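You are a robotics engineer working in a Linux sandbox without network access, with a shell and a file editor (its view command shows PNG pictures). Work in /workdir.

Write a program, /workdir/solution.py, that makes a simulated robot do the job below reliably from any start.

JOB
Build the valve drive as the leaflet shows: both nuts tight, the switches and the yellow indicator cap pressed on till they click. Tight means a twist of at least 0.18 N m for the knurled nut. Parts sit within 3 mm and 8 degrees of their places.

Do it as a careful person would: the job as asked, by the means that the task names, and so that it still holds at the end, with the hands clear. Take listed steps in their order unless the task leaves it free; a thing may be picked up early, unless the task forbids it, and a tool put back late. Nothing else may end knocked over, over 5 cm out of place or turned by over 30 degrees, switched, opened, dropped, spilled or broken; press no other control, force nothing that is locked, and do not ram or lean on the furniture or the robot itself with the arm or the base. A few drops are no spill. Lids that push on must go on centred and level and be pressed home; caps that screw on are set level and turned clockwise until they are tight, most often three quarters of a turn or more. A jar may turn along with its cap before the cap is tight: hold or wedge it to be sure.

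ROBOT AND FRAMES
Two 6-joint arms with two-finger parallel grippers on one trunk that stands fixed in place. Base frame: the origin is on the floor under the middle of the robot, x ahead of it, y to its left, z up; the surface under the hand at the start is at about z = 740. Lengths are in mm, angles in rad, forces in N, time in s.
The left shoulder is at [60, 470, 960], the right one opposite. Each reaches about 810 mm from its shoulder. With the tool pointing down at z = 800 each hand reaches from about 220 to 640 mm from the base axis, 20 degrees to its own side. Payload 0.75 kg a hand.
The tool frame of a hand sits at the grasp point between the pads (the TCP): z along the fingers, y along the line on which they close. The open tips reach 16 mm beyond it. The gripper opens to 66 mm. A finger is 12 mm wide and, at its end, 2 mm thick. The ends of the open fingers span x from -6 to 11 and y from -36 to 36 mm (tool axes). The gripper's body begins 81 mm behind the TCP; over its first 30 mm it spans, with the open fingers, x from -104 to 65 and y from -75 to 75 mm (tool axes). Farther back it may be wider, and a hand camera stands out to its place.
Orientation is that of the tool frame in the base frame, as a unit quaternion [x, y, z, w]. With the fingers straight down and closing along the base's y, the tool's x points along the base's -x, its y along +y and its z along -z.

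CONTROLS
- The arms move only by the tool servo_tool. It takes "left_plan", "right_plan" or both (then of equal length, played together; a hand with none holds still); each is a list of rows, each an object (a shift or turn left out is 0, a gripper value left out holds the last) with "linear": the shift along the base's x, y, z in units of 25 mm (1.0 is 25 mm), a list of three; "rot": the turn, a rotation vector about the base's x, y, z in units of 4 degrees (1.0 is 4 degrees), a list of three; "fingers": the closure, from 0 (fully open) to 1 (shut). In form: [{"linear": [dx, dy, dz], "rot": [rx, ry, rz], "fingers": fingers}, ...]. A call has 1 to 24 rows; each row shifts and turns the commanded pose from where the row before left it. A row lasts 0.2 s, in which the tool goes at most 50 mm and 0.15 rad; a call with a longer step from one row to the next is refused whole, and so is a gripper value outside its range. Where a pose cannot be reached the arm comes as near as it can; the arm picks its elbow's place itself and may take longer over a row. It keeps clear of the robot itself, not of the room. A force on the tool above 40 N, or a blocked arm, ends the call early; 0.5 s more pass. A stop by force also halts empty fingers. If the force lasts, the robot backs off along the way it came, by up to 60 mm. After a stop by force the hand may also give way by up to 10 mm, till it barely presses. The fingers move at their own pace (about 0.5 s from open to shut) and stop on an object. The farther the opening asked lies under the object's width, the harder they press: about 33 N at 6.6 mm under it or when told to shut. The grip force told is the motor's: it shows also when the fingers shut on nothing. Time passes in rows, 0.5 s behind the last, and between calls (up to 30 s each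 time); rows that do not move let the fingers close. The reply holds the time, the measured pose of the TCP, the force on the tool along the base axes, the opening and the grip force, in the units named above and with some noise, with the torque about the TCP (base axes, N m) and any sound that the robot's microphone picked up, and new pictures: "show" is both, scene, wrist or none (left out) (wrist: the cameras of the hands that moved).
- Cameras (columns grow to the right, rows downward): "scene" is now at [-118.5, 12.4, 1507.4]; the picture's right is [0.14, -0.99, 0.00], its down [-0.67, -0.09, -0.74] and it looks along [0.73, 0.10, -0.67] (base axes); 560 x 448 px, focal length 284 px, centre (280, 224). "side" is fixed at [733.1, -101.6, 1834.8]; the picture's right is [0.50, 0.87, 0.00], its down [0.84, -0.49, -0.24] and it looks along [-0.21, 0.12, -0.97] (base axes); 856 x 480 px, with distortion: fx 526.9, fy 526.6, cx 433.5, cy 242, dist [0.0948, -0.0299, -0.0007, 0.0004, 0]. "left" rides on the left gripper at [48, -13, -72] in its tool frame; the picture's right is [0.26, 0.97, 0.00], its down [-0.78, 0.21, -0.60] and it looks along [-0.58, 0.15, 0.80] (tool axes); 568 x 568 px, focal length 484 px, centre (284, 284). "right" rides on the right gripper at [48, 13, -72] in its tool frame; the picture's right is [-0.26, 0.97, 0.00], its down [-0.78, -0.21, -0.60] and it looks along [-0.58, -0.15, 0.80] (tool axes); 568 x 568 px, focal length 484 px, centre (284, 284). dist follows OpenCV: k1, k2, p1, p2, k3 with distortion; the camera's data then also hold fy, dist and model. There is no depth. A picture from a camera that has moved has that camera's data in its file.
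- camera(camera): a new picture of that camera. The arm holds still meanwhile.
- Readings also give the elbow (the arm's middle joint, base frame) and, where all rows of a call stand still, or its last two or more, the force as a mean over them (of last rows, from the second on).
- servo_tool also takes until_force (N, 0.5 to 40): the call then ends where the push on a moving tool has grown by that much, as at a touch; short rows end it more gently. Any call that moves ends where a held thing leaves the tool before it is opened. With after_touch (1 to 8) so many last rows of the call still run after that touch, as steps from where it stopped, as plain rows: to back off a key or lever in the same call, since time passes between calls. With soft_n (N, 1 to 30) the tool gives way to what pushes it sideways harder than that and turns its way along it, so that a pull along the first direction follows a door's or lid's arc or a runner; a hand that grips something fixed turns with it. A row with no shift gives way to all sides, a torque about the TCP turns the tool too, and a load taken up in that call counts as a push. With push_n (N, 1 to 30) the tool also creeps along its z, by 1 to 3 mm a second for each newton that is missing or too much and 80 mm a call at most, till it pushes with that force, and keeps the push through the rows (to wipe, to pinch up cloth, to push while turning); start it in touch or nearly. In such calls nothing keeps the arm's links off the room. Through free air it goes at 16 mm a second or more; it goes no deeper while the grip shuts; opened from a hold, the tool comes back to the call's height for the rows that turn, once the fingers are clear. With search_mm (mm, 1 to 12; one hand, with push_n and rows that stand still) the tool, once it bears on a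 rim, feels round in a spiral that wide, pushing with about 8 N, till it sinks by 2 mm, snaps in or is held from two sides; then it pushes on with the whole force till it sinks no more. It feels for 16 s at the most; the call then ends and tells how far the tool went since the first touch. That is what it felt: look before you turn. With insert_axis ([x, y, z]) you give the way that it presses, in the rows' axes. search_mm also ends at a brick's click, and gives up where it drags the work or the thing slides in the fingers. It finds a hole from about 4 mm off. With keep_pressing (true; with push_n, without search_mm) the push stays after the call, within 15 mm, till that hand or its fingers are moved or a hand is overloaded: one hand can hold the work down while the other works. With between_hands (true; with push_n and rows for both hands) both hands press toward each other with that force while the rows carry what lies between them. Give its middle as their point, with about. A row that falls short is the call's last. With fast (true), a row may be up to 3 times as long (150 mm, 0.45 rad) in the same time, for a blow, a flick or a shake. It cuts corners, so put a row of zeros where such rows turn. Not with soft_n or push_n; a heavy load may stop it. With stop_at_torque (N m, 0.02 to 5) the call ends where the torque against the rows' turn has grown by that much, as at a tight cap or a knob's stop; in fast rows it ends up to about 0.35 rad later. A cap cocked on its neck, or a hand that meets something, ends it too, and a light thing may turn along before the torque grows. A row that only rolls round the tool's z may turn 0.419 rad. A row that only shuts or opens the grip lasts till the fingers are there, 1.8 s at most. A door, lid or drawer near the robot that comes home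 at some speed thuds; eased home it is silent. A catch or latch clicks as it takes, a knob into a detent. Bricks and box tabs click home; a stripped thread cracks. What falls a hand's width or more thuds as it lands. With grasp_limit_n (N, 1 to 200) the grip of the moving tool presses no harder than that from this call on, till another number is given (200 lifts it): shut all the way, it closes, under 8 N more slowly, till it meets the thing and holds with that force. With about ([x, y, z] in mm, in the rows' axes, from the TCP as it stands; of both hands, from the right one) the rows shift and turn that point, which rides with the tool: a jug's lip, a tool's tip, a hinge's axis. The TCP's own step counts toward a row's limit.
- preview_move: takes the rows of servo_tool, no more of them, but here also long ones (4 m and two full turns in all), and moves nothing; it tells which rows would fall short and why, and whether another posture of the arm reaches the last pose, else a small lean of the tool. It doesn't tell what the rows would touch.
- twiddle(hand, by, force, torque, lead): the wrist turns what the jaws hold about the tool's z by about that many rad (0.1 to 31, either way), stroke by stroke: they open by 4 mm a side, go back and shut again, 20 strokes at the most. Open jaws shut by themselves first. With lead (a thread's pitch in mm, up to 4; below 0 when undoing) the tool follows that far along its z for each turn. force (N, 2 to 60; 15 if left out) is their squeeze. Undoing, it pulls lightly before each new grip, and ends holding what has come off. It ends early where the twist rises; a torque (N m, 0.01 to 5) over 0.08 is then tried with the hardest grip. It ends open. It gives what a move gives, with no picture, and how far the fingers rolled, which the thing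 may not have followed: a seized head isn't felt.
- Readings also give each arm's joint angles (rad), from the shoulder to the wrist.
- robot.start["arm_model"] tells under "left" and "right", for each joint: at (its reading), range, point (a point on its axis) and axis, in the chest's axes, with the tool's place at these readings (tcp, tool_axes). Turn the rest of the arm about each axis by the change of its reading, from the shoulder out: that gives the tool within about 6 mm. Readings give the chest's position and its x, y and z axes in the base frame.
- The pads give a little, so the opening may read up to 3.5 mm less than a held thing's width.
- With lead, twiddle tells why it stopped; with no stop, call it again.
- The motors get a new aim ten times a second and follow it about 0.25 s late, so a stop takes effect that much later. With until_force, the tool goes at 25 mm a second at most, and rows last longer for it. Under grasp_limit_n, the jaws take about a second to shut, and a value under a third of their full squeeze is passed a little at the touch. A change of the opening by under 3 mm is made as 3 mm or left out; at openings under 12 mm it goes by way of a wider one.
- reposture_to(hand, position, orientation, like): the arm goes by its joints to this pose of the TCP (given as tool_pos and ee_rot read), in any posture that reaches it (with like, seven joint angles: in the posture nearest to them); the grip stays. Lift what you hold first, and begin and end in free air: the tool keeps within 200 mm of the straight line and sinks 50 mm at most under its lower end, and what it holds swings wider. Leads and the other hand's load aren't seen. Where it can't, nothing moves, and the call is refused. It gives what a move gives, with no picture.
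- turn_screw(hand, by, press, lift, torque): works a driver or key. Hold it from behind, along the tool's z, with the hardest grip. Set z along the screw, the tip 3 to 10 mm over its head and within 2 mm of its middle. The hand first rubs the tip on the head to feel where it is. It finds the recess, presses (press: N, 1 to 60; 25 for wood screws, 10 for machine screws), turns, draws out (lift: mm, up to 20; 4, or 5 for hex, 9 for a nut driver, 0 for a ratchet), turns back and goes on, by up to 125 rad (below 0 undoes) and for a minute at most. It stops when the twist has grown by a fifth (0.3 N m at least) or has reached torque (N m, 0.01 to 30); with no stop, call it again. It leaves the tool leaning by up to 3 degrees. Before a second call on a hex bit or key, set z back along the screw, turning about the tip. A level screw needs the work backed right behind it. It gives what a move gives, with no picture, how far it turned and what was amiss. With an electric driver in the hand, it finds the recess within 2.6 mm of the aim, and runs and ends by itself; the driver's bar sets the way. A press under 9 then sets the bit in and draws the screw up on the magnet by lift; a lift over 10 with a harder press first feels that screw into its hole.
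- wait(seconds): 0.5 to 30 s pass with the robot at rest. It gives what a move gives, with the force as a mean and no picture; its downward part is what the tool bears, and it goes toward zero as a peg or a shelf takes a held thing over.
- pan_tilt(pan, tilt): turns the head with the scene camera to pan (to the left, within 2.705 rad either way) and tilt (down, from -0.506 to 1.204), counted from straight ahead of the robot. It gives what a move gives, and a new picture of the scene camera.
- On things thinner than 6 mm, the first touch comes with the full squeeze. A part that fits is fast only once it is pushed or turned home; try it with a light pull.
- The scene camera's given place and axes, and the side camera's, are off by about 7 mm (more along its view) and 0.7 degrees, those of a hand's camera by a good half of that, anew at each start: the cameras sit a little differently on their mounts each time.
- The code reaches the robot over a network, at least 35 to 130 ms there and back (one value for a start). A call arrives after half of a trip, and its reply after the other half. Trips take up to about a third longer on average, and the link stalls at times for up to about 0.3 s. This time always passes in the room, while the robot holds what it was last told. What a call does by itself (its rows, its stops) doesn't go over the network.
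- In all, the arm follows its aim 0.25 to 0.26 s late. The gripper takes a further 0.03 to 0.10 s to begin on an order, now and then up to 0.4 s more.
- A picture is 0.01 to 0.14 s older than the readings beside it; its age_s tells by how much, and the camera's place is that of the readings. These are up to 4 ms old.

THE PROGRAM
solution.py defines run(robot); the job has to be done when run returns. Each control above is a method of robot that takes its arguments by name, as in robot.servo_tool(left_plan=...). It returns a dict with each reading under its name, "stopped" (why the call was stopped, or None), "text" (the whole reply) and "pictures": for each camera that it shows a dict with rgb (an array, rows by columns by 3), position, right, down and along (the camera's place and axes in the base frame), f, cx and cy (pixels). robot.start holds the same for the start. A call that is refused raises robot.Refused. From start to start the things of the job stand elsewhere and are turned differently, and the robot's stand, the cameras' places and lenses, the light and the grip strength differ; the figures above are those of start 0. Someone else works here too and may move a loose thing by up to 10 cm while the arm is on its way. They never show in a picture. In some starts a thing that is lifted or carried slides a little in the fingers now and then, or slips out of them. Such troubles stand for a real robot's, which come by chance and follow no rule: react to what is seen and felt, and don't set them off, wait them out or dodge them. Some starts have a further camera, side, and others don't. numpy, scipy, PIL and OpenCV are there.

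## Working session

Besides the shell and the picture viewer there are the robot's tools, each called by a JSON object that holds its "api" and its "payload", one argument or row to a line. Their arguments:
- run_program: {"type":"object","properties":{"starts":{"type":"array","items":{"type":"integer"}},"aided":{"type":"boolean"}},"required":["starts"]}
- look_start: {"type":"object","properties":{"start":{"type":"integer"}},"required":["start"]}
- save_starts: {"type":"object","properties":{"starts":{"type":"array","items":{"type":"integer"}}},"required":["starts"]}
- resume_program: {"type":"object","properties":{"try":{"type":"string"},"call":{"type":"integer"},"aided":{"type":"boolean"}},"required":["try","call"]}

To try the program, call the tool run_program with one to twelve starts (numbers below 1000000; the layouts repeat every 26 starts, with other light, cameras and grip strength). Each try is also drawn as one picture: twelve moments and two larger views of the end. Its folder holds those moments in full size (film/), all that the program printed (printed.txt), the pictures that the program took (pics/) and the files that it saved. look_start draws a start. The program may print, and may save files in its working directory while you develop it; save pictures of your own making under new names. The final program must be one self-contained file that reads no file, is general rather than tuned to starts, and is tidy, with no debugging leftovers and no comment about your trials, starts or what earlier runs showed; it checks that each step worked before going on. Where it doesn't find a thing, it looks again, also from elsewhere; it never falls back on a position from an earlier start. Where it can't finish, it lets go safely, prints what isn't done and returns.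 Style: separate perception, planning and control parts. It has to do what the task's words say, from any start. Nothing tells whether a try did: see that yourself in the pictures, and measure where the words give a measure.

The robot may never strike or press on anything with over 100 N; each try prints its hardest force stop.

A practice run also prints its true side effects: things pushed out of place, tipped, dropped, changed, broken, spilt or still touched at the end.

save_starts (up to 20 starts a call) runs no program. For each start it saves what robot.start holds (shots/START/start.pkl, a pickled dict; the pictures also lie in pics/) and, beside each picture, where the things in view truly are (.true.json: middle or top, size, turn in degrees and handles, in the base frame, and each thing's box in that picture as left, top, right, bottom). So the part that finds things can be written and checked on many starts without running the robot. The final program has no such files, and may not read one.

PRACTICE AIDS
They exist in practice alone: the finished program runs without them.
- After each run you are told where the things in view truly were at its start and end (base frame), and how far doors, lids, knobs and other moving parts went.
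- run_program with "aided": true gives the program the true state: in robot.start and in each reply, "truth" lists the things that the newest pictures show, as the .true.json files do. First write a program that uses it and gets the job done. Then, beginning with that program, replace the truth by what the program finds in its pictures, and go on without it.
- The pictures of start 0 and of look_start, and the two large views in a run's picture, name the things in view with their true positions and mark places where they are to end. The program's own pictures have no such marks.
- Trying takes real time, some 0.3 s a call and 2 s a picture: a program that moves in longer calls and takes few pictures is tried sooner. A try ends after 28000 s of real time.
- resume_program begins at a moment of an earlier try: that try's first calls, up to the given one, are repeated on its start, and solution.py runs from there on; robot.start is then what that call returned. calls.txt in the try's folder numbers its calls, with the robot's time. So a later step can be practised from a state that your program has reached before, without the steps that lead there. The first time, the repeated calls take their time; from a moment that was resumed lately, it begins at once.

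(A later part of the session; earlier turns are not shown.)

```bash
cd /workdir; cat src/s10_geometry.py src/s22_job.py
```

```text
import copy
import functools
import itertools

import cv2
import numpy as np
from scipy.optimize import least_squares
from scipy.spatial import ConvexHull
from scipy.spatial.transform import Rotation

# =====================================================================================
# Geometry: poses are 4 x 4 matrices, lengths are mm, angles are rad
# =====================================================================================

DEG = np.pi / 180
X, Y, Z = np.eye(3)


def rot_x(a):
    c, s = np.cos(a), np.sin(a)
    return np.array([[1, 0, 0], [0, c, -s], [0, s, c]])


def rot_y(a):
    c, s = np.cos(a), np.sin(a)
    return np.array([[c, 0, s], [0, 1, 0], [-s, 0, c]])


def rot_z(a):
    c, s = np.cos(a), np.sin(a)
    return np.array([[c, -s, 0], [s, c, 0], [0, 0, 1]])


def rot(vector):
    return cv2.Rodrigues(np.asarray(vector, float))[0]


def rotvec(R):
    return Rotation.from_matrix(R).as_rotvec()


def pose(p=(0, 0, 0), R=None):
    T = np.eye(4)
    T[:3, 3] = p
    if R is not None:
        T[:3, :3] = R
    return T


def inv(T):
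    return pose(-T[:3, :3].T @ T[:3, 3], T[:3, :3].T)


def apply(T, points):
    return np.asarray(points, float) @ T[:3, :3].T + T[:3, 3]


def spread_out(poses, points):
    """The points under each pose of a stack."""
    return points @ np.swapaxes(poses[..., :3, :3], -1, -2) + poses[..., None, :3, 3]


def nudged(T, step):
    """T shifted by step[:3] and turned about its own origin by step[3:] (parent's axes)."""
    return pose(T[:3, 3] + step[:3], rot(step[3:]) @ T[:3, :3])


def shifted(T, shift):
    return pose(T[:3, 3] + shift, T[:3, :3])


def turned(T, vector, centre):
    """T turned by a rotation vector about a point."""
    R = rot(vector)
    return pose(centre + R @ (T[:3, 3] - centre), R @ T[:3, :3])


def gap(goal, T):
    """The step that nudges T onto goal."""
    return np.r_[goal[:3, 3] - T[:3, 3], rotvec(goal[:3, :3] @ T[:3, :3].T)]


def norm(v):
    return float(np.linalg.norm(v))


def unit(v):
    return v / max(norm(v), 1e-9)


def wrap(angle, period=2 * np.pi):
    return (angle + period / 2) % period - period / 2


def heading(v):
    return float(np.arctan2(v[1], v[0]))


def angle_between(a, b):
    return float(np.arccos(np.clip(unit(a) @ unit(b), -1, 1)))


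def shortest_turn(a, b):
    """Rotation vector that takes direction a to direction b."""
    return unit(np.cross(a, b)) * angle_between(a, b)


def skew(v):
    return np.array([[0, -v[2], v[1]], [v[2], 0, -v[0]], [-v[1], v[0], 0]])


class Body:
    """A rigid shape: convex solids that hide and collide, and edges that show in pictures."""

    def __init__(self):
        self.cylinders = np.zeros((0, 5))    # x, y, radius, bottom, top
        self.hulls = []                      # (corners, planes)
        self.outlines = np.zeros((0, 6))     # cylinders whose sides show, and their weight
        self.points = np.zeros((0, 3))
        self.tangents = np.zeros((0, 3))
        self.weights = np.zeros(0)

    def edge(self, points, tangents, weight):
        if weight:
            self.points = np.vstack([self.points, points])
            self.tangents = np.vstack([self.tangents, np.broadcast_to(tangents, points.shape)])
            self.weights = np.r_[self.weights, np.full(len(points), float(weight))]
        return self

    def line(self, a, b, count, weight=1.0):
        a, b = np.array(a, float), np.array(b, float)
        along = (np.arange(count)[:, None] + 0.5) / count
        return self.edge(a + along * (b - a), unit(b - a), weight)

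    def circle(self, x, y, z, radius, count=32, weight=1.0, arc=(0, 2 * np.pi)):
        a = arc[0] + (arc[1] - arc[0]) * (np.arange(count) + 0.5) / count
        c, s, o = np.cos(a), np.sin(a), np.zeros(count)
        return self.edge(np.c_[x + radius * c, y + radius * s, z + o], np.c_[-s, c, o], weight)

    def cylinder(self, x, y, radius, bottom, top, sides=1.0):
        self.cylinders = np.vstack([self.cylinders, [x, y, radius, bottom, top]])
        if sides:
            self.outlines = np.vstack([self.outlines, [x, y, radius, bottom, top, sides]])
        return self

    def hull(self, corners):
        corners = np.array(corners, float)
        planes = np.unique(ConvexHull(corners).equations.round(5), axis=0)
        self.hulls.append((corners, planes))
        return self

    def box(self, xs, ys, zs):
        return self.hull(list(itertools.product(xs, ys, zs)))

    def rectangle(self, xs, ys, z, counts, weight=1.0):
        for y in ys:
            self.line((xs[0], y, z), (xs[1], y, z), counts[0], weight)
        for x in xs:
            self.line((x, ys[0], z), (x, ys[1], z), counts[1], weight)
        return self

    def add(self, other, T, weight=1.0):
        """Join another body at pose T, which has to keep its cylinders upright."""
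        def moved(rows):
            rows = rows.copy()
            rows[:, :2] = rows[:, :2] @ T[:2, :2].T + T[:2, 3]
            rows[:, 3:5] += T[2, 3]
            return rows
        self.cylinders = np.vstack([self.cylinders, moved(other.cylinders)])
        for corners, planes in other.hulls:
            self.hulls.append((apply(T, corners), planes @ inv(T)))
        if weight:
            self.outlines = np.vstack([self.outlines, moved(other.outlines) * [1, 1, 1, 1, 1, weight]])
            self.points = np.vstack([self.points, apply(T, other.points)])
            self.tangents = np.vstack([self.tangents, other.tangents @ T[:3, :3].T])
            self.weights = np.r_[self.weights, other.weights * weight]
        return self

    def corners(self):
        """Points whose convex hull holds all solids."""
        a = np.arange(8) * np.pi / 4
        rings = [np.c_[x + 1.08 * radius * np.cos(a), y + 1.08 * radius * np.sin(a), np.full(8, z)]
                 for x, y, radius, bottom, top in self.cylinders for z in (bottom, top)]
        return np.vstack(rings + [corners for corners, _ in self.hulls])

    def edges(self, eye, per_side=8):
        """All edge samples as seen from eye, with the sides of the cylinders."""
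        x, y, radius, bottom, top, weight = self.outlines.T
        away = np.hypot(eye[0] - x, eye[1] - y)
        half = np.arccos(np.clip(radius / np.maximum(away, 1e-6), 0, 1))
        angle = np.arctan2(eye[1] - y, eye[0] - x)[:, None] + half[:, None] * [-1, 1]
        sides = np.empty((len(x), 2, per_side, 3))
        sides[..., 0] = (x[:, None] + radius[:, None] * np.cos(angle))[..., None]
        sides[..., 1] = (y[:, None] + radius[:, None] * np.sin(angle))[..., None]
        along = (np.arange(per_side) + 1) / (per_side + 1)
        sides[..., 2] = (bottom[:, None] + (top - bottom)[:, None] * along)[:, None]
        weight = np.repeat(weight * (away > 1.5 * radius), 2 * per_side)
        sides = sides.reshape(-1, 3)
        return (np.vstack([self.points, sides]),
                np.vstack([self.tangents, np.tile(Z, (len(sides), 1))]),
                np.r_[self.weights, weight])

    def hides(self, points, eye, margin=-0.15):
        """Which of the points lie behind the solids, grown by margin, as seen from eye."""
        ray = eye - points
        ray[np.abs(ray) < 1e-9] = 1e-9
        hidden = np.zeros(len(points), bool)
        if len(self.cylinders):
            x, y, radius, bottom, top = self.cylinders.T
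            ox, oy = points[:, :1] - x, points[:, 1:2] - y
            a = ray[:, :1] ** 2 + ray[:, 1:2] ** 2
            b = (ox * ray[:, :1] + oy * ray[:, 1:2]) / a
            root = np.sqrt(np.maximum(b * b - (ox * ox + oy * oy - (radius + margin) ** 2) / a, 0))
            low = (bottom - margin - points[:, 2:]) / ray[:, 2:]
            high = (top + margin - points[:, 2:]) / ray[:, 2:]
            enter = np.maximum(np.maximum(-b - root, np.minimum(low, high)), 0)
            leave = np.minimum(np.minimum(-b + root, np.maximum(low, high)), 1)
            hidden |= (leave > enter).any(1)
        for _, planes in self.hulls:
            height = points @ planes[:, :3].T + planes[:, 3] - margin
            rate = ray @ planes[:, :3].T
            cross = -height / np.where(np.abs(rate) < 1e-9, 1e-9, rate)
            enter = np.where(rate <= -1e-9, cross, 0).max(1)
            leave = np.where(rate > -1e-9, cross, 1).min(1)
            hidden |= np.minimum(leave, 1) > np.maximum(enter, 0)
        return hidden

    def distance(self, points):
        """Signed distance of points from the solids (a lower bound near the corners of hulls)."""
        nearest = np.full(points.shape[:-1], np.inf)
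        if len(self.cylinders):
            x, y, radius, bottom, top = self.cylinders.T
            out = np.hypot(points[..., :1] - x, points[..., 1:2] - y) - radius
            up = np.maximum(bottom - points[..., 2:], points[..., 2:] - top)
            apart = np.hypot(np.maximum(out, 0), np.maximum(up, 0))
            nearest = (apart + np.minimum(np.maximum(out, up), 0)).min(-1)
        for _, planes in self.hulls:
            nearest = np.minimum(nearest, (points @ planes[:, :3].T + planes[:, 3]).max(-1))
        return nearest
from s20_models import *  # LINK

# =====================================================================================
# The job: the kinds of part, how each can be held, and the leaflet's steps
# =====================================================================================


def annulus(z, radius, bore):
    a = np.arange(36) * 2.4
    r = np.linspace(bore + 0.25 * (radius - bore), radius - 0.2 * (radius - bore), 36)
    return np.c_[r * np.cos(a), r * np.sin(a), np.full(36, z)]


def lattice(xs, ys, zs):
    return np.array(list(itertools.product(xs, ys, zs)), float)


def lying(down, centre, height):
    """The pose on a level plane of a part whose direction down points at the plane from this height."""
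    R = rot_x(np.pi) if down[2] > 0.999 else rot(shortest_turn(np.asarray(down, float), -Z))
    return pose(height * Z - R @ centre, R)


def balance(body):
    """A part's centre of mass, and the poses in which it lies firmly, from the most upright one on."""
    if body.hulls:
        corners, planes = body.hulls[0]
        centre = corners.mean(0)
        faces = [(n, ((body.corners() - centre) @ n).max()) for n in planes[:, :3]]
    else:
        _, _, radii, bottoms, tops = body.cylinders[body.cylinders[:, 1] == 0].T
        centre = np.average((bottoms + tops) / 2, weights=radii ** 2 * (tops - bottoms)) * Z
        profile = np.vstack([np.c_[side * radii, zs - centre[2]] for side in (-1, 1) for zs in (bottoms, tops)])
        hull, faces = ConvexHull(profile), []
        for (out, up, offset), ends in zip(hull.equations, profile[hull.simplices]):
            along = ends @ [-up, out]
            if out > -1e-6 and min(-along.min(), along.max()) > -0.19 * offset:
                faces.append((np.array([out, 0, up]), -offset))
    return centre, [lying(down, centre, height) for down, height in sorted(faces, key=lambda face: face[0][2])]


class Kind:
    """A kind of part. Its frame is under its middle, with z up as it is fitted."""

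    def __init__(self, name, body, side, copies, holds, face, colour, yaw_period=0.0, marks=None, reversible=False):
        self.name, self.body = name, body
        self.side = side                 # the tray that it lies on or near
        self.copies = copies             # turns about z that leave it the same; 0 for a round part
        self.holds = holds               # (azimuths, width, places for the fingertips from best to worst)
        self.face = face                 # (height, radius, bore) of its most telling round face
        self.colour = colour
        self.marks = marks or [(colour, annulus(*face))]      # (colour, points that show it)
        self.yaw_period = yaw_period     # of the teeth, or of the whole outline
        self.reversible = reversible     # the same either way up
        corners = body.corners()
        self.height = float(corners[:, 2].max())
        self.radius = float(np.linalg.norm(corners[:, :2], axis=1).max())
        self.centre, self.lies = balance(body)


def all_round(width, *heights):
    return [([0], width, [(0, 0, z) for z in heights])]


def gear_kind(name, teeth, colour):
    return Kind(name, gear_body(teeth), "left", 0, all_round(11, 7.5), (5.8, teeth / 2 - 1, 3), colour,
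                2 * np.pi / teeth)


def cam_kind(colour):
    azimuths = [a + turn for a in (-8, 0, 8, 57, 65, 75, 90, 105, 115, 123) for turn in (0, 180)]
    holds = [([a], 27.2 if abs(wrap(a, 180)) < 30 else 23, [(0, -2.1 * (abs(wrap(a, 180)) < 30), z) for z in (2.2, 4.8)])
             for a in azimuths]
    return Kind(colour + " cam", cam_body(), "right", 1, holds, (9, 11.5, 6.3), colour, 2 * np.pi, reversible=True)


MOTOR = Kind("motor", motor_body(), "left", 0, all_round(28, 8.5, 12), (29, 6, 1.5), "brass", np.pi / 6)
GEARS = gear_kind("white gear", 30, "white"), gear_kind("yellow gear", 36, "yellow"), gear_kind("red gear", 42, "red")
WHEEL = Kind("output wheel", wheel_body(), "left", 0, all_round(10, 35, 46, 58), (29.8, 23, 6), "black", np.pi / 24)
SLEEVE = Kind("sleeve", sleeve_body(), "left", 0, all_round(18, 30, 42), (52, 9, 5), "beige", reversible=True)
TOP_PLATE = Kind("top plate", plate_body(), "right", 1,
                 [([0, 180], 52, [(x, 0, z) for z in (-2.5, 1.2) for x in (0, -12, 12, -26, 26)])], None, "teal",
                 marks=[("teal", lattice(range(-83, -26, 4), (-19.5, -14.7), [PLATE]))])
NUT = Kind("nut", nut_body(), "right", 0, all_round(26, 3.5, 7), (14, 12.3, 4.6), "brass", reversible=True)
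SWITCH = Kind("switch", switch_body(), "right", 2, [([0], 12, [(0, 0, 8)]), ([90], 28, [(0, 0, 8)])], (11, 8, 0), "black",
              marks=[("black", np.vstack([lattice((-10, -7, 7, 10), (-5.7, 5.7), (4, 8, 12)),
                                          lattice((-11, -8, 8, 11), (-3, 3), (0, 16.7))])),
                     ("orange", np.vstack([lattice((-2, 0, 2), (-1, 1), [18.8]), lattice((-2, 0, 2), (-2.45, 2.45), [17.9])]))])
CAMS = cam_kind("green"), cam_kind("orange")
CAP = Kind("indicator cap", cap_body(), "right", 2, [(range(0, 180, 15), 26, [(0, 0, 3.5), (0, 0, 6.5)])],
           (15, 11.5, 0), "yellow", np.pi)


class Step:
    """One part of the leaflet: its seat on the casting, and the heights at which it meets a guide."""

    def __init__(self, kind, x, y, z, *entries, proud=0.0):
        self.kind, self.seat, self.entries = kind, pose([x, y, z]), entries
        self.rest = shifted(self.seat, proud * Z)      # where it lies till it is screwed or pressed home

    def holds(self, T):
        """Whether a part at this pose (casting's frame) is in its place, fastened or not."""
        yaw = wrap(heading(T[:3, 0]), 2 * np.pi / self.kind.copies) if self.kind.copies else 0.0
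        return (norm(T[:2, 3] - self.seat[:2, 3]) < 2.5 and self.seat[2, 3] - 3 < T[2, 3] < self.rest[2, 3] + 2.5
                and angle_between(T[:3, 2], Z) < 5 * DEG and abs(yaw) < 5.5 * DEG)


PLATE_Z = DECK + 52
PLATE_TOP = PLATE_Z + PLATE
SHAFT_TOP = 110.5
THREAD_PITCH, NUT_WIDTH = 1.25, 24.5
STEPS = ([Step(MOTOR, MOTOR_X, 0, DECK, RING_TOP)]
         + [Step(gear, x, 0, z, PIN_TOP + 1) for gear, x, z in zip(GEARS, PIN_X, SHOULDERS)]
         + [Step(WHEEL, BUSH_X, 0, SHAFT_TOP - 69, BUSH_TOP)]
         + [Step(SLEEVE, x, 0, DECK, POST_TOP) for x in POST_X]
         + [Step(TOP_PLATE, 0, 0, PLATE_Z, SHAFT_TOP, POST_TOP)]
         + [Step(NUT, x, 0, PLATE_TOP, POST_TOP, proud=7.2) for x in POST_X]
         + [Step(SWITCH, SWITCH_X, y, PLATE_TOP, PLATE_Z + 13, proud=1.7) for y in (-SWITCH_Y, SWITCH_Y)]
         + [Step(cam, BUSH_X, 0, PLATE_TOP + 9 * i, SHAFT_TOP) for i, cam in enumerate(CAMS)]
         + [Step(CAP, BUSH_X, 0, SHAFT_TOP - 8.2, SHAFT_TOP, proud=2.0)])
KINDS = list(dict.fromkeys(step.kind for step in STEPS))

# Parts that click home: the height of the face to press on, the fingers' opening, and the fingers' azimuths.
PRESSED = {SWITCH: (16.7, 14.0, [a + turn for a in (90, 78, 102, 66, 114) for turn in (0, 180)]),
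           CAP: (15.0, 6.0, range(0, 360, 15))}
```

```bash
cd /workdir; cat src/s20_models.py src/s25_kinematics.py src/s38_room.py
```

```text
from s10_geometry import *  # LINK

# =====================================================================================
# Shapes of the gripper, the casting and the parts
# =====================================================================================

HANDS = ("left", "right")
SIDE = {"left": -1, "right": 1}
FULL_OPENING = 66.0
TIP = np.array([4.2, 0.0, 16.0])         # middle of the fingertips in the tool frame


def nominal_mount(hand):
    along = unit(np.array([-0.5766, -0.1529 * SIDE[hand], 0.8026]))
    right = unit(np.cross(along, Z))
    return pose([48.3, 12.94 * SIDE[hand], -72.0], np.c_[right, np.cross(along, right), along])


def finger_point(side, opening, x, back, out=0.0):
    """A point of a finger, back mm behind its tip and out mm outside its inner face."""
    return (x, side * (opening / 2 + 0.088 * back + out), TIP[2] - back)


def fingers_body(opening):
    body = Body()
    for side in (-1, 1):
        def at(x, back, out=0.0):
            return finger_point(side, opening, x, back, out)
        body.line(at(9.2, 0), at(-0.8, 0), 8, 1.5)
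        body.line(at(-0.8, 0), at(-17.8, 50), 24)
        body.line(at(9.2, 0), at(19.2, 50), 16, 0.5)
        body.line(at(9.2, 0, 1.6), at(19.2, 50, 18.6), 24)
        body.line(at(3.1, 18), at(8.8, 46), 12, 0.5)
        body.line(at(3.1, 18), at(-6.6, 46), 12, 0.5)
    return body


def finger_solids(opening):
    body = Body()
    for side in (-1, 1):
        def section(xs, back, thick):
            return [finger_point(side, opening, x, back, out) for x in xs for out in (0, thick)]
        body.hull(section((-0.8, 9.2), 0, 1.6) + section((-26.3, 24.2), 75, 27))
        body.hull(section((10, 21.5), 59, 23) + section((10, 29), 64, 26)
                  + section((10, 33), 72, 28) + section((10, 33), 85, 28))
    return body


@functools.lru_cache(64)
def gripper_points(hand, opening):
    """Points on the skin of the fingers and of the gripper's body (tool frame)."""
    fingers, body = [], []
    for side in (-1, 1):
        for back in (0, 3, 7, 12, 18, 25, 33, 42, 52, 62, 72):
            across = np.linspace(-0.8 - 0.34 * back, 9.2 + 0.2 * back + 9 * (back > 65), 3 + back // 20)
            fingers += [finger_point(side, opening, x, back, out)
                        for x in across for out in (0, 1.6 + 0.34 * back)]
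    rail = (-24, 34), (-75, 75), (-104, -80)
    camera = (38, 64), (13 * SIDE[hand] - 13, 13 * SIDE[hand] + 13), (-97, -71)
    bracket = (-108, -58), (-26, 26), (-140, -99)
    for xs, ys, zs in (rail, camera, bracket):
        grid = [np.linspace(a, b, int((b - a) / 13) + 1) for a, b in (xs, ys)]
        body += [(x, y, z) for x in grid[0] for y in grid[1] for z in zs if z == zs[1] or x in xs or y in ys]
    return np.array(fingers), np.array(body)


# The casting's frame lies on the bench under its middle, with x toward the output wheel.
BENCH_Z = 740.0
DECK = 24.0
MOTOR_X, PIN_X, BUSH_X, POST_X = -55.0, (-34.0, -10.0, 17.0), 47.0, (-96.0, 96.0)
SHOULDERS = (45.0, 52.0, 59.0)
RING_TOP, PIN_TOP, BUSH_TOP, POST_TOP = 29.0, 81.0, 65.0, 95.0
TRAY_FLOOR, TRAY_RIM, RIB_TOP, TUBE_TOP, PLATE = 5.0, 9.0, 14.5, 20.4, 4.8
SWITCH_X, SWITCH_Y = 13.0, 16.3
LABEL_X, LABEL_Y = (-85.0, -25.3), (-20.3, -13.9)


def casting_body():
    body = Body()
    body.box((-124.6, 124.6), (-54.7, 54.7), (0, 13.3))
    body.rectangle((-124.6, 124.6), (-54.7, 54.7), 13.3, (50, 24))
    body.box((-111.1, 111.1), (-33.7, 33.7), (13.3, 22.5))
    body.rectangle((-111.1, 111.1), (-33.7, 33.7), 22.5, (44, 14), 0.7)
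    for x, y in itertools.product((-76, 76), (-26, 26)):
        body.circle(x, y, DECK + 0.65, 3.5, 16, 1.5)
    body.cylinder(MOTOR_X, 0, 16, 22.5, RING_TOP, 0)
    body.circle(MOTOR_X, 0, 28.7, 15.6, 40, 0.7).circle(MOTOR_X, 0, DECK, 16, 40, 0.5)
    for x, shoulder in zip(PIN_X, SHOULDERS):
        body.cylinder(x, 0, 4, 22.5, shoulder - 0.2).cylinder(x, 0, 2.5, shoulder - 0.2, PIN_TOP - 2)
        body.circle(x, 0, shoulder - 0.2, 4, 12).circle(x, 0, DECK, 4, 12)
        body.circle(x, 0, PIN_TOP - 2, 2.5, 10, 0.5)
    body.cylinder(BUSH_X, 0, 10.5, 22.5, 53.5).cylinder(BUSH_X, 0, 7.4, 53.5, BUSH_TOP)
    body.circle(BUSH_X, 0, BUSH_TOP, 7.4, 24).circle(BUSH_X, 0, BUSH_TOP, 4.9, 24)
    body.circle(BUSH_X, 0, 53.5, 7.4, 24).circle(BUSH_X, 0, 53.5, 10.5, 24, 0.5)
    body.circle(BUSH_X, 0, DECK, 10.5, 24)
    for x in POST_X:
        body.cylinder(x, 0, 3.8, 22.5, POST_TOP - 1)
        body.circle(x, 0, DECK, 3.8, 12).circle(x, 0, POST_TOP - 1.2, 3.8, 12, 0.5)
    return body


def tray_body(side):
    """The rim and the rests of a tray; its floor is left out."""
    body = Body()
    for s in (-1, 1):
        body.box((s * 101, s * 105), (-119, 119), (0, TRAY_RIM)).box((-105, 105), (s * 115, s * 119), (0, TRAY_RIM))
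        if side == "right":
            xs, ys = (37, 89), (s * 67, s * 75)
            body.box(xs, ys, (0, RIB_TOP)).rectangle(xs, ys, RIB_TOP, (12, 2))
    if side == "left":
        body.cylinder(67, -79, 8.4, 0, TUBE_TOP).circle(67, -79, TUBE_TOP, 8.4, 16).circle(67, -79, TUBE_TOP, 5.5, 16)
    body.rectangle((-105, 105), (-119, 119), TRAY_RIM, (36, 40))
    return body.rectangle((-101, 101), (-115, 115), TRAY_RIM, (24, 26), 0.4)


@functools.lru_cache(None)
def tray_relief(side):
    """The tray's heights on a millimetre grid that reaches 125 mm from its middle."""
    cells = np.stack(np.meshgrid(np.arange(-125, 126), np.arange(-125, 126), [0], indexing="ij"), -1)[:, :, 0]
    relief = TRAY_FLOOR * (np.abs(cells[..., :2]) <= [105, 119]).all(-1)
    for top in (TRAY_RIM, RIB_TOP, TUBE_TOP):
        relief[tray_body(side).distance(cells + (top - 1) * Z) <= 0] = top
    return relief


def leaflet_body():
    """The sheet on its stand: x points away from the reader, the origin is under its lower edge."""
    def at(y, up):
        return up * np.sin(30 * DEG), y, up * np.cos(30 * DEG)
    body = Body().hull([at(y, up) for y in (-210, 210) for up in (0, 297)] + [(160, -210, 0), (160, 210, 0)])
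    for y in (-210, 210):
        body.line(at(y, 0), at(y, 297), 30)
    return body.line(at(-210, 0), at(210, 0), 40).line(at(-210, 297), at(210, 297), 40)


def toothed(body, count, z):
    """Add the upper edges of a ring of module 1 teeth."""
    radius = count / 2
    for k in range(count):
        def at(out, aside):
            return rot_z(2 * np.pi * k / count) @ [radius + out, aside, z]
        body.line(at(1.05, -0.35), at(1.05, 0.35), 1, 0.7)
        for s in (-1, 1):
            body.line(at(-0.6, s * (radius - 0.6) / radius), at(0.8, s * 0.5), 1)
    return body


def motor_body():
    body = Body().cylinder(0, 0, 14, 0, 19, 0.5).cylinder(0, 0, 6, 19, 29, 0).circle(0, 0, 29.2, 1.4, 10)
    for z in (8.8, 15.2, 18.7):
        body.circle(0, 0, z, 13.95, 40)
    return toothed(body.circle(0, 0, 19, 13.4, 40, 0.4), 12, 29)


def gear_body(teeth):
    body = Body().cylinder(0, 0, teeth / 2 - 0.5, 0, 5.8, 0).cylinder(0, 0, 6, 5.8, 15, 0)
    return toothed(body.circle(0, 0, 15, 2.55, 20, 2), teeth, 5.8)


def wheel_body():
    body = Body().cylinder(0, 0, 4.5, 0, 24, 0.5).cylinder(0, 0, 23.5, 24, 29.8, 0)
    body.cylinder(0, 0, 5.05, 29.8, 67.8, 2).circle(0, 0, 69, 3.85, 20).circle(0, 0, 29.8, 5.05, 20)
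    return toothed(body, 48, 29.8)


def sleeve_body():
    body = Body().cylinder(0, 0, 9.1, 0, 52, 2).circle(0, 0, 0, 9.1).circle(0, 0, 52, 9.1)
    return body.circle(0, 0, 52, 5.5, 20, 0.5).circle(0, 0, 51.9, 4.1, 20, 0.7)


def plate_body():
    xs, ys = (-110, 110), (-26.05, 26.05)
    body = Body().box(xs, ys, (0, PLATE)).rectangle(xs, ys, PLATE, (60, 16)).rectangle(xs, ys, 0, (60, 16), 0.5)
    for x, radius in zip(POST_X + PIN_X + (BUSH_X,), (4.3, 4.3, 2.95, 2.95, 2.95, 5.5)):
        body.circle(x, 0, PLATE, radius, 20, 1.5)
    for x, y in itertools.product((SWITCH_X - 9, SWITCH_X + 9), (-SWITCH_Y, SWITCH_Y)):
        body.cylinder(x, y, 1.4, PLATE, 12, 0.7).circle(x, y, PLATE, 1.4, 8, 0.5)
    return body.rectangle(LABEL_X, LABEL_Y, PLATE + 0.1, (24, 5))


def nut_body():
    body = Body().cylinder(0, 0, 12.6, 0, 14, 0.5).circle(0, 0, 14, 12.35, 48)
    return body.circle(0, 0, 14, 4.3, 24).circle(0, 0, 0.2, 12.7, 48, 0.4)


def switch_body():
    xs, ys, button = (-13.75, 13.75), (-5.7, 5.7), ((-3.9, 3.9), (-2.45, 2.45))
    body = Body().box(xs, ys, (0, 16.7)).box(*button, (16.7, 18.8))
    for z, weight in ((0, 1), (9, 0.5), (16.7, 1)):
        body.rectangle(xs, ys, z, (14, 6), weight)
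    for x, y in itertools.product(xs, ys):
        body.line((x, y, 0), (x, y, 16.7), 9)
    return body.rectangle(*button, 16.7, (6, 4)).rectangle(*button, 18.8, (6, 4))


def cam_body():
    """The nose points along -y."""
    body = Body().cylinder(0, 0, 11.5, 0, 9).cylinder(0, -10.7, 5, 0, 9)
    for z, weight in ((9, 1), (0, 0.7)):
        body.circle(0, 0, z, 11.5, 40, weight, (-65 * DEG, 245 * DEG))
        body.circle(0, -10.7, z, 5, 14, weight, (175 * DEG, 365 * DEG))
    return body.circle(0, 0, 9, 6.3, 20, 0.4).circle(0, 0, 8.9, 5.15, 24)


def cap_body():
    body = Body().cylinder(0, 0, 13, 0, 12.5).cylinder(0, 0, 11, 12.5, 15, 0).circle(0, 0, 0, 13, 40)
    body.circle(0, 0, 12.5, 13, 40, 0.7).circle(0, 0, 15, 11, 40, 0.5)
    return body.rectangle((-10, 10), (-1.35, 1.35), 15.1, (14, 3))
from s20_models import *  # LINK

# =====================================================================================
# Kinematics of the arms (joints: base, shoulder, elbow, forearm roll, wrist pitch, wrist roll)
# =====================================================================================

SHOULDER = {"left": np.array([60.0, 470.0, 960.0]), "right": np.array([60.0, -470.0, 960.0])}
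UPPER_ARM = np.array([60.0, 0.0, 300.0])
FOREARM, HAND_LENGTH = 300.0, 199.5
REACH = 598.0            # farthest useful distance of the wrist from the shoulder
BODY_FRONT, BODY_TOP = 186.0, 842.0      # the robot's own body, with a margin
OUTERMOST = np.array([(64, 26, -71), (64, -26, -71), (64, 26, -97), (64, -26, -97), (34, 75, -80), (34, -75, -80),
                      (-24, 75, -80), (-24, -75, -80), (-108, 26, -99), (-108, -26, -99), (-108, 26, -140),
                      (-108, -26, -140), (30, 35, -140), (30, -35, -140), (35, 0, -180), (35, 0, -225)], float)
STIFFNESS = np.array([72.0, 280.0, 240.0, 46.0, 95.0, 10.4]) * 1e3      # N mm / rad


def forward(hand, q, with_jacobian=False):
    side = SIDE[hand]
    base = rot_z(side * q[0])
    upper = base @ rot_y(q[1])
    fore = upper @ rot_y(q[2])
    rolled = fore @ rot_z(side * q[3])
    R = rolled @ rot_y(q[4]) @ rot_z(side * q[5])
    elbow = SHOULDER[hand] + upper @ UPPER_ARM
    wrist = elbow + FOREARM * fore[:, 2]
    T = pose(wrist + HAND_LENGTH * R[:, 2], R)
    if not with_jacobian:
        return T
    axes = np.array([side * Z, base[:, 1], base[:, 1], side * fore[:, 2], rolled[:, 1], side * R[:, 2]])
    pivots = np.array([SHOULDER[hand], SHOULDER[hand], elbow, wrist, wrist, wrist])
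    return T, np.vstack([np.cross(axes, T[:3, 3] - pivots).T, axes.T])


def wrist_of(hand, T):
    return T[..., :3, 3] - HAND_LENGTH * T[..., :3, 2] - SHOULDER[hand]


def inverse(hand, T):
    """Joint angles, elbow up, of one pose or a stack of them; out of reach the arm is stretched."""
    side, upper, offset = SIDE[hand], norm(UPPER_ARM), np.arctan2(UPPER_ARM[0], UPPER_ARM[2])
    x, y, z = np.moveaxis(wrist_of(hand, T), -1, 0)
    bend = np.arccos(np.clip((x * x + y * y + z * z - upper ** 2 - FOREARM ** 2) / (2 * upper * FOREARM), -1, 1))
    shoulder = np.arctan2(np.hypot(x, y), z) - offset
    shoulder = shoulder - np.arctan2(FOREARM * np.sin(bend), upper + FOREARM * np.cos(bend))
    base, pitch = np.arctan2(y, x)[..., None], (shoulder + bend + offset)[..., None]
    radial = np.cos(base) * T[..., 0, :3] + np.sin(base) * T[..., 1, :3]
    across = np.cos(base) * T[..., 1, :3] - np.sin(base) * T[..., 0, :3]
    below = np.cos(pitch) * radial - np.sin(pitch) * T[..., 2, :3]
    along = np.sin(pitch) * radial + np.cos(pitch) * T[..., 2, :3]
    return np.stack([side * base[..., 0], shoulder, bend + offset, side * np.arctan2(across[..., 2], below[..., 2]),
                     np.arccos(np.clip(along[..., 2], -1, 1)), side * np.arctan2(along[..., 1], -along[..., 0])], -1)


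def lag_of(q):
    """How far each joint's command has to lead it: for its sag, and either way for its friction."""
    upper, fore, hand = np.sin(np.cumsum(q[[1, 2, 4]]))
    sag = [0, -10.8 - 12.3 * upper - 4.6 * fore - 10.9 * hand, -0.8 - 1.1 * upper - 6 * fore + 9.5 * hand,
           0, 0.3 + 1.2 * hand, 0]
    friction = [0.5 + 3.3 * abs(upper), 9 + 10.5 * abs(upper), 6.9, 3.9, 2.6, 2.7]
    return np.array(sag) * 1e-3, np.array(friction) * 1e-3


def bearing(hand, point):
    return heading(point[:2] - SHOULDER[hand][:2])


def tool_axes(azimuth, lean=0.0):
    """Fingers down and leaning toward the azimuth, with the camera behind and below them."""
    return rot_z(azimuth) @ rot_y(np.pi - lean)


def strain(hand, T, offsets, limit):
    """0 for an easy posture, more near the arm's limits, its singular wrist or the robot's body, infinite beyond."""
    q = inverse(hand, T) - offsets
    reach = np.linalg.norm(wrist_of(hand, T), axis=-1)
    corners = spread_out(T, OUTERMOST)
    off_body = np.maximum(corners[..., 0] - BODY_FRONT, corners[..., 2] - BODY_TOP).min(-1)
    shares = np.stack([(reach - 575) / (REACH - 575), (q[..., 1] - 1.1) / 0.09, (q[..., 2] - 2.35) / 0.3,
                       (np.abs(q[..., 3]) - 0.8) / 1.0, (0.55 - q[..., 4]) / 0.3, (q[..., 4] - 1.85) / 0.25,
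                       (np.abs(q[..., 5]) - 2.0) / 0.8, (30 - off_body) / 22])
    return np.where(shares.max(0) <= limit, (np.maximum(shares, 0) ** 2).sum(0), np.inf)
from s22_job import *  # LINK
from s35_calibration import *  # LINK

# =====================================================================================
# Perception: what is believed to stand on the bench
# =====================================================================================

FAR = 30.0               # clearances beyond this do not matter


class Thing:
    def __init__(self, body, T, kind=None, quality=0.0):
        self.body, self.pose, self.kind, self.quality = body, T, kind, quality
        self.corners = body.corners()
        self.fast = False                # screwed tight or clicked home

    @property
    def middle(self):
        return apply(self.pose, [0, 0, self.kind.height / 2])

    @property
    def tumbled(self):
        return bool(self.pose[2, 2] < (-0.3 if self.kind is SWITCH else 0.9))


class Room:
    """The casting with what is fitted to it, the trays, the leaflet and the loose parts."""

    def __init__(self, calibration):
        self.calibration = calibration
        self.assembly = casting_body()
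        self.casting_found = False
        self.fitted = []
        self.trays = {}
        self.leaflet = None
        self.parts = []
        self.lost = {}                   # by kind, where a part that has gone was last

    def things(self):
        casting = Thing(self.assembly, self.calibration.casting()) if self.casting_found else None
        return [thing for thing in (casting, self.leaflet, *self.trays.values(), *self.parts) if thing]

    def of_kind(self, kind):
        return [part for part in self.parts if part.kind is kind]

    def missing(self, kind):
        wanted = sum(step.kind is kind and step not in self.fitted for step in STEPS)
        return wanted - len(self.of_kind(kind))

    def note(self, found):
        """Take in a part that was seen, unless a better sighting claims its place or its kind is complete."""
        rivals = [part for part in self.parts if norm(part.middle - found.middle) < (60 if found.kind is TOP_PLATE else 13)
                  and (part.kind is TOP_PLATE) == (found.kind is TOP_PLATE)]
        if not rivals and self.missing(found.kind) <= 0:
            rivals = sorted(self.of_kind(found.kind), key=lambda part: part.quality)[:1] or [found]
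        if all(part.quality < found.quality for part in rivals):
            self.parts = [part for part in self.parts if part not in rivals] + [found]

    def lose(self, part):
        self.parts.remove(part)
        self.lost[part.kind] = part.middle

    def on_casting(self, T):
        return inv(self.calibration.casting()) @ T

    def fit(self, step, part):
        """The part has become one with the casting. Teeth and cams may turn, so their edges are not used."""
        self.parts.remove(part)
        self.fitted.append(step)
        self.assembly.add(part.body, step.seat, 0.0 if part.kind.yaw_period else 0.8)

    def floor(self, point):
        """Height of the bench or tray under a point."""
        for tray in self.trays.values():
            if (np.abs(apply(inv(tray.pose), [*point[:2], 0])[:2]) < [103, 117]).all():
                return BENCH_Z + TRAY_FLOOR
        return BENCH_Z

    def ground(self, points):
        """Heights of the bench, or of a tray's floor, rim or rests, under these points."""
        heights = np.zeros(points.shape[:-1])
        for side, tray in self.trays.items():
            cells = np.clip(np.round(apply(inv(tray.pose), points)[..., :2]).astype(int) + 125, 0, 250)
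            heights = np.maximum(heights, tray_relief(side)[cells[..., 0], cells[..., 1]])
        return BENCH_Z + heights

    def clearance(self, points, *without):
        """Distance of points from everything that stands up from the bench and the trays' floors."""
        flat = points.reshape(-1, 3)
        nearest = np.full(len(flat), FAR)
        x, y, z = np.ascontiguousarray(flat.T)
        for thing in self.things():
            if thing in without:
                continue
            corners = apply(thing.pose, thing.corners)
            low, high = corners.min(0) - FAR, corners.max(0) + FAR
            near = np.flatnonzero((z < high[2]) & (x > low[0]) & (x < high[0]) & (y > low[1]) & (y < high[1]))
            for some in np.split(near, range(20000, len(near), 20000)):
                distance = thing.body.distance(apply(inv(thing.pose), flat[some]))
                nearest[some] = np.minimum(nearest[some], distance - 6 * (thing is self.leaflet))
        return nearest.reshape(points.shape[:-1])
```

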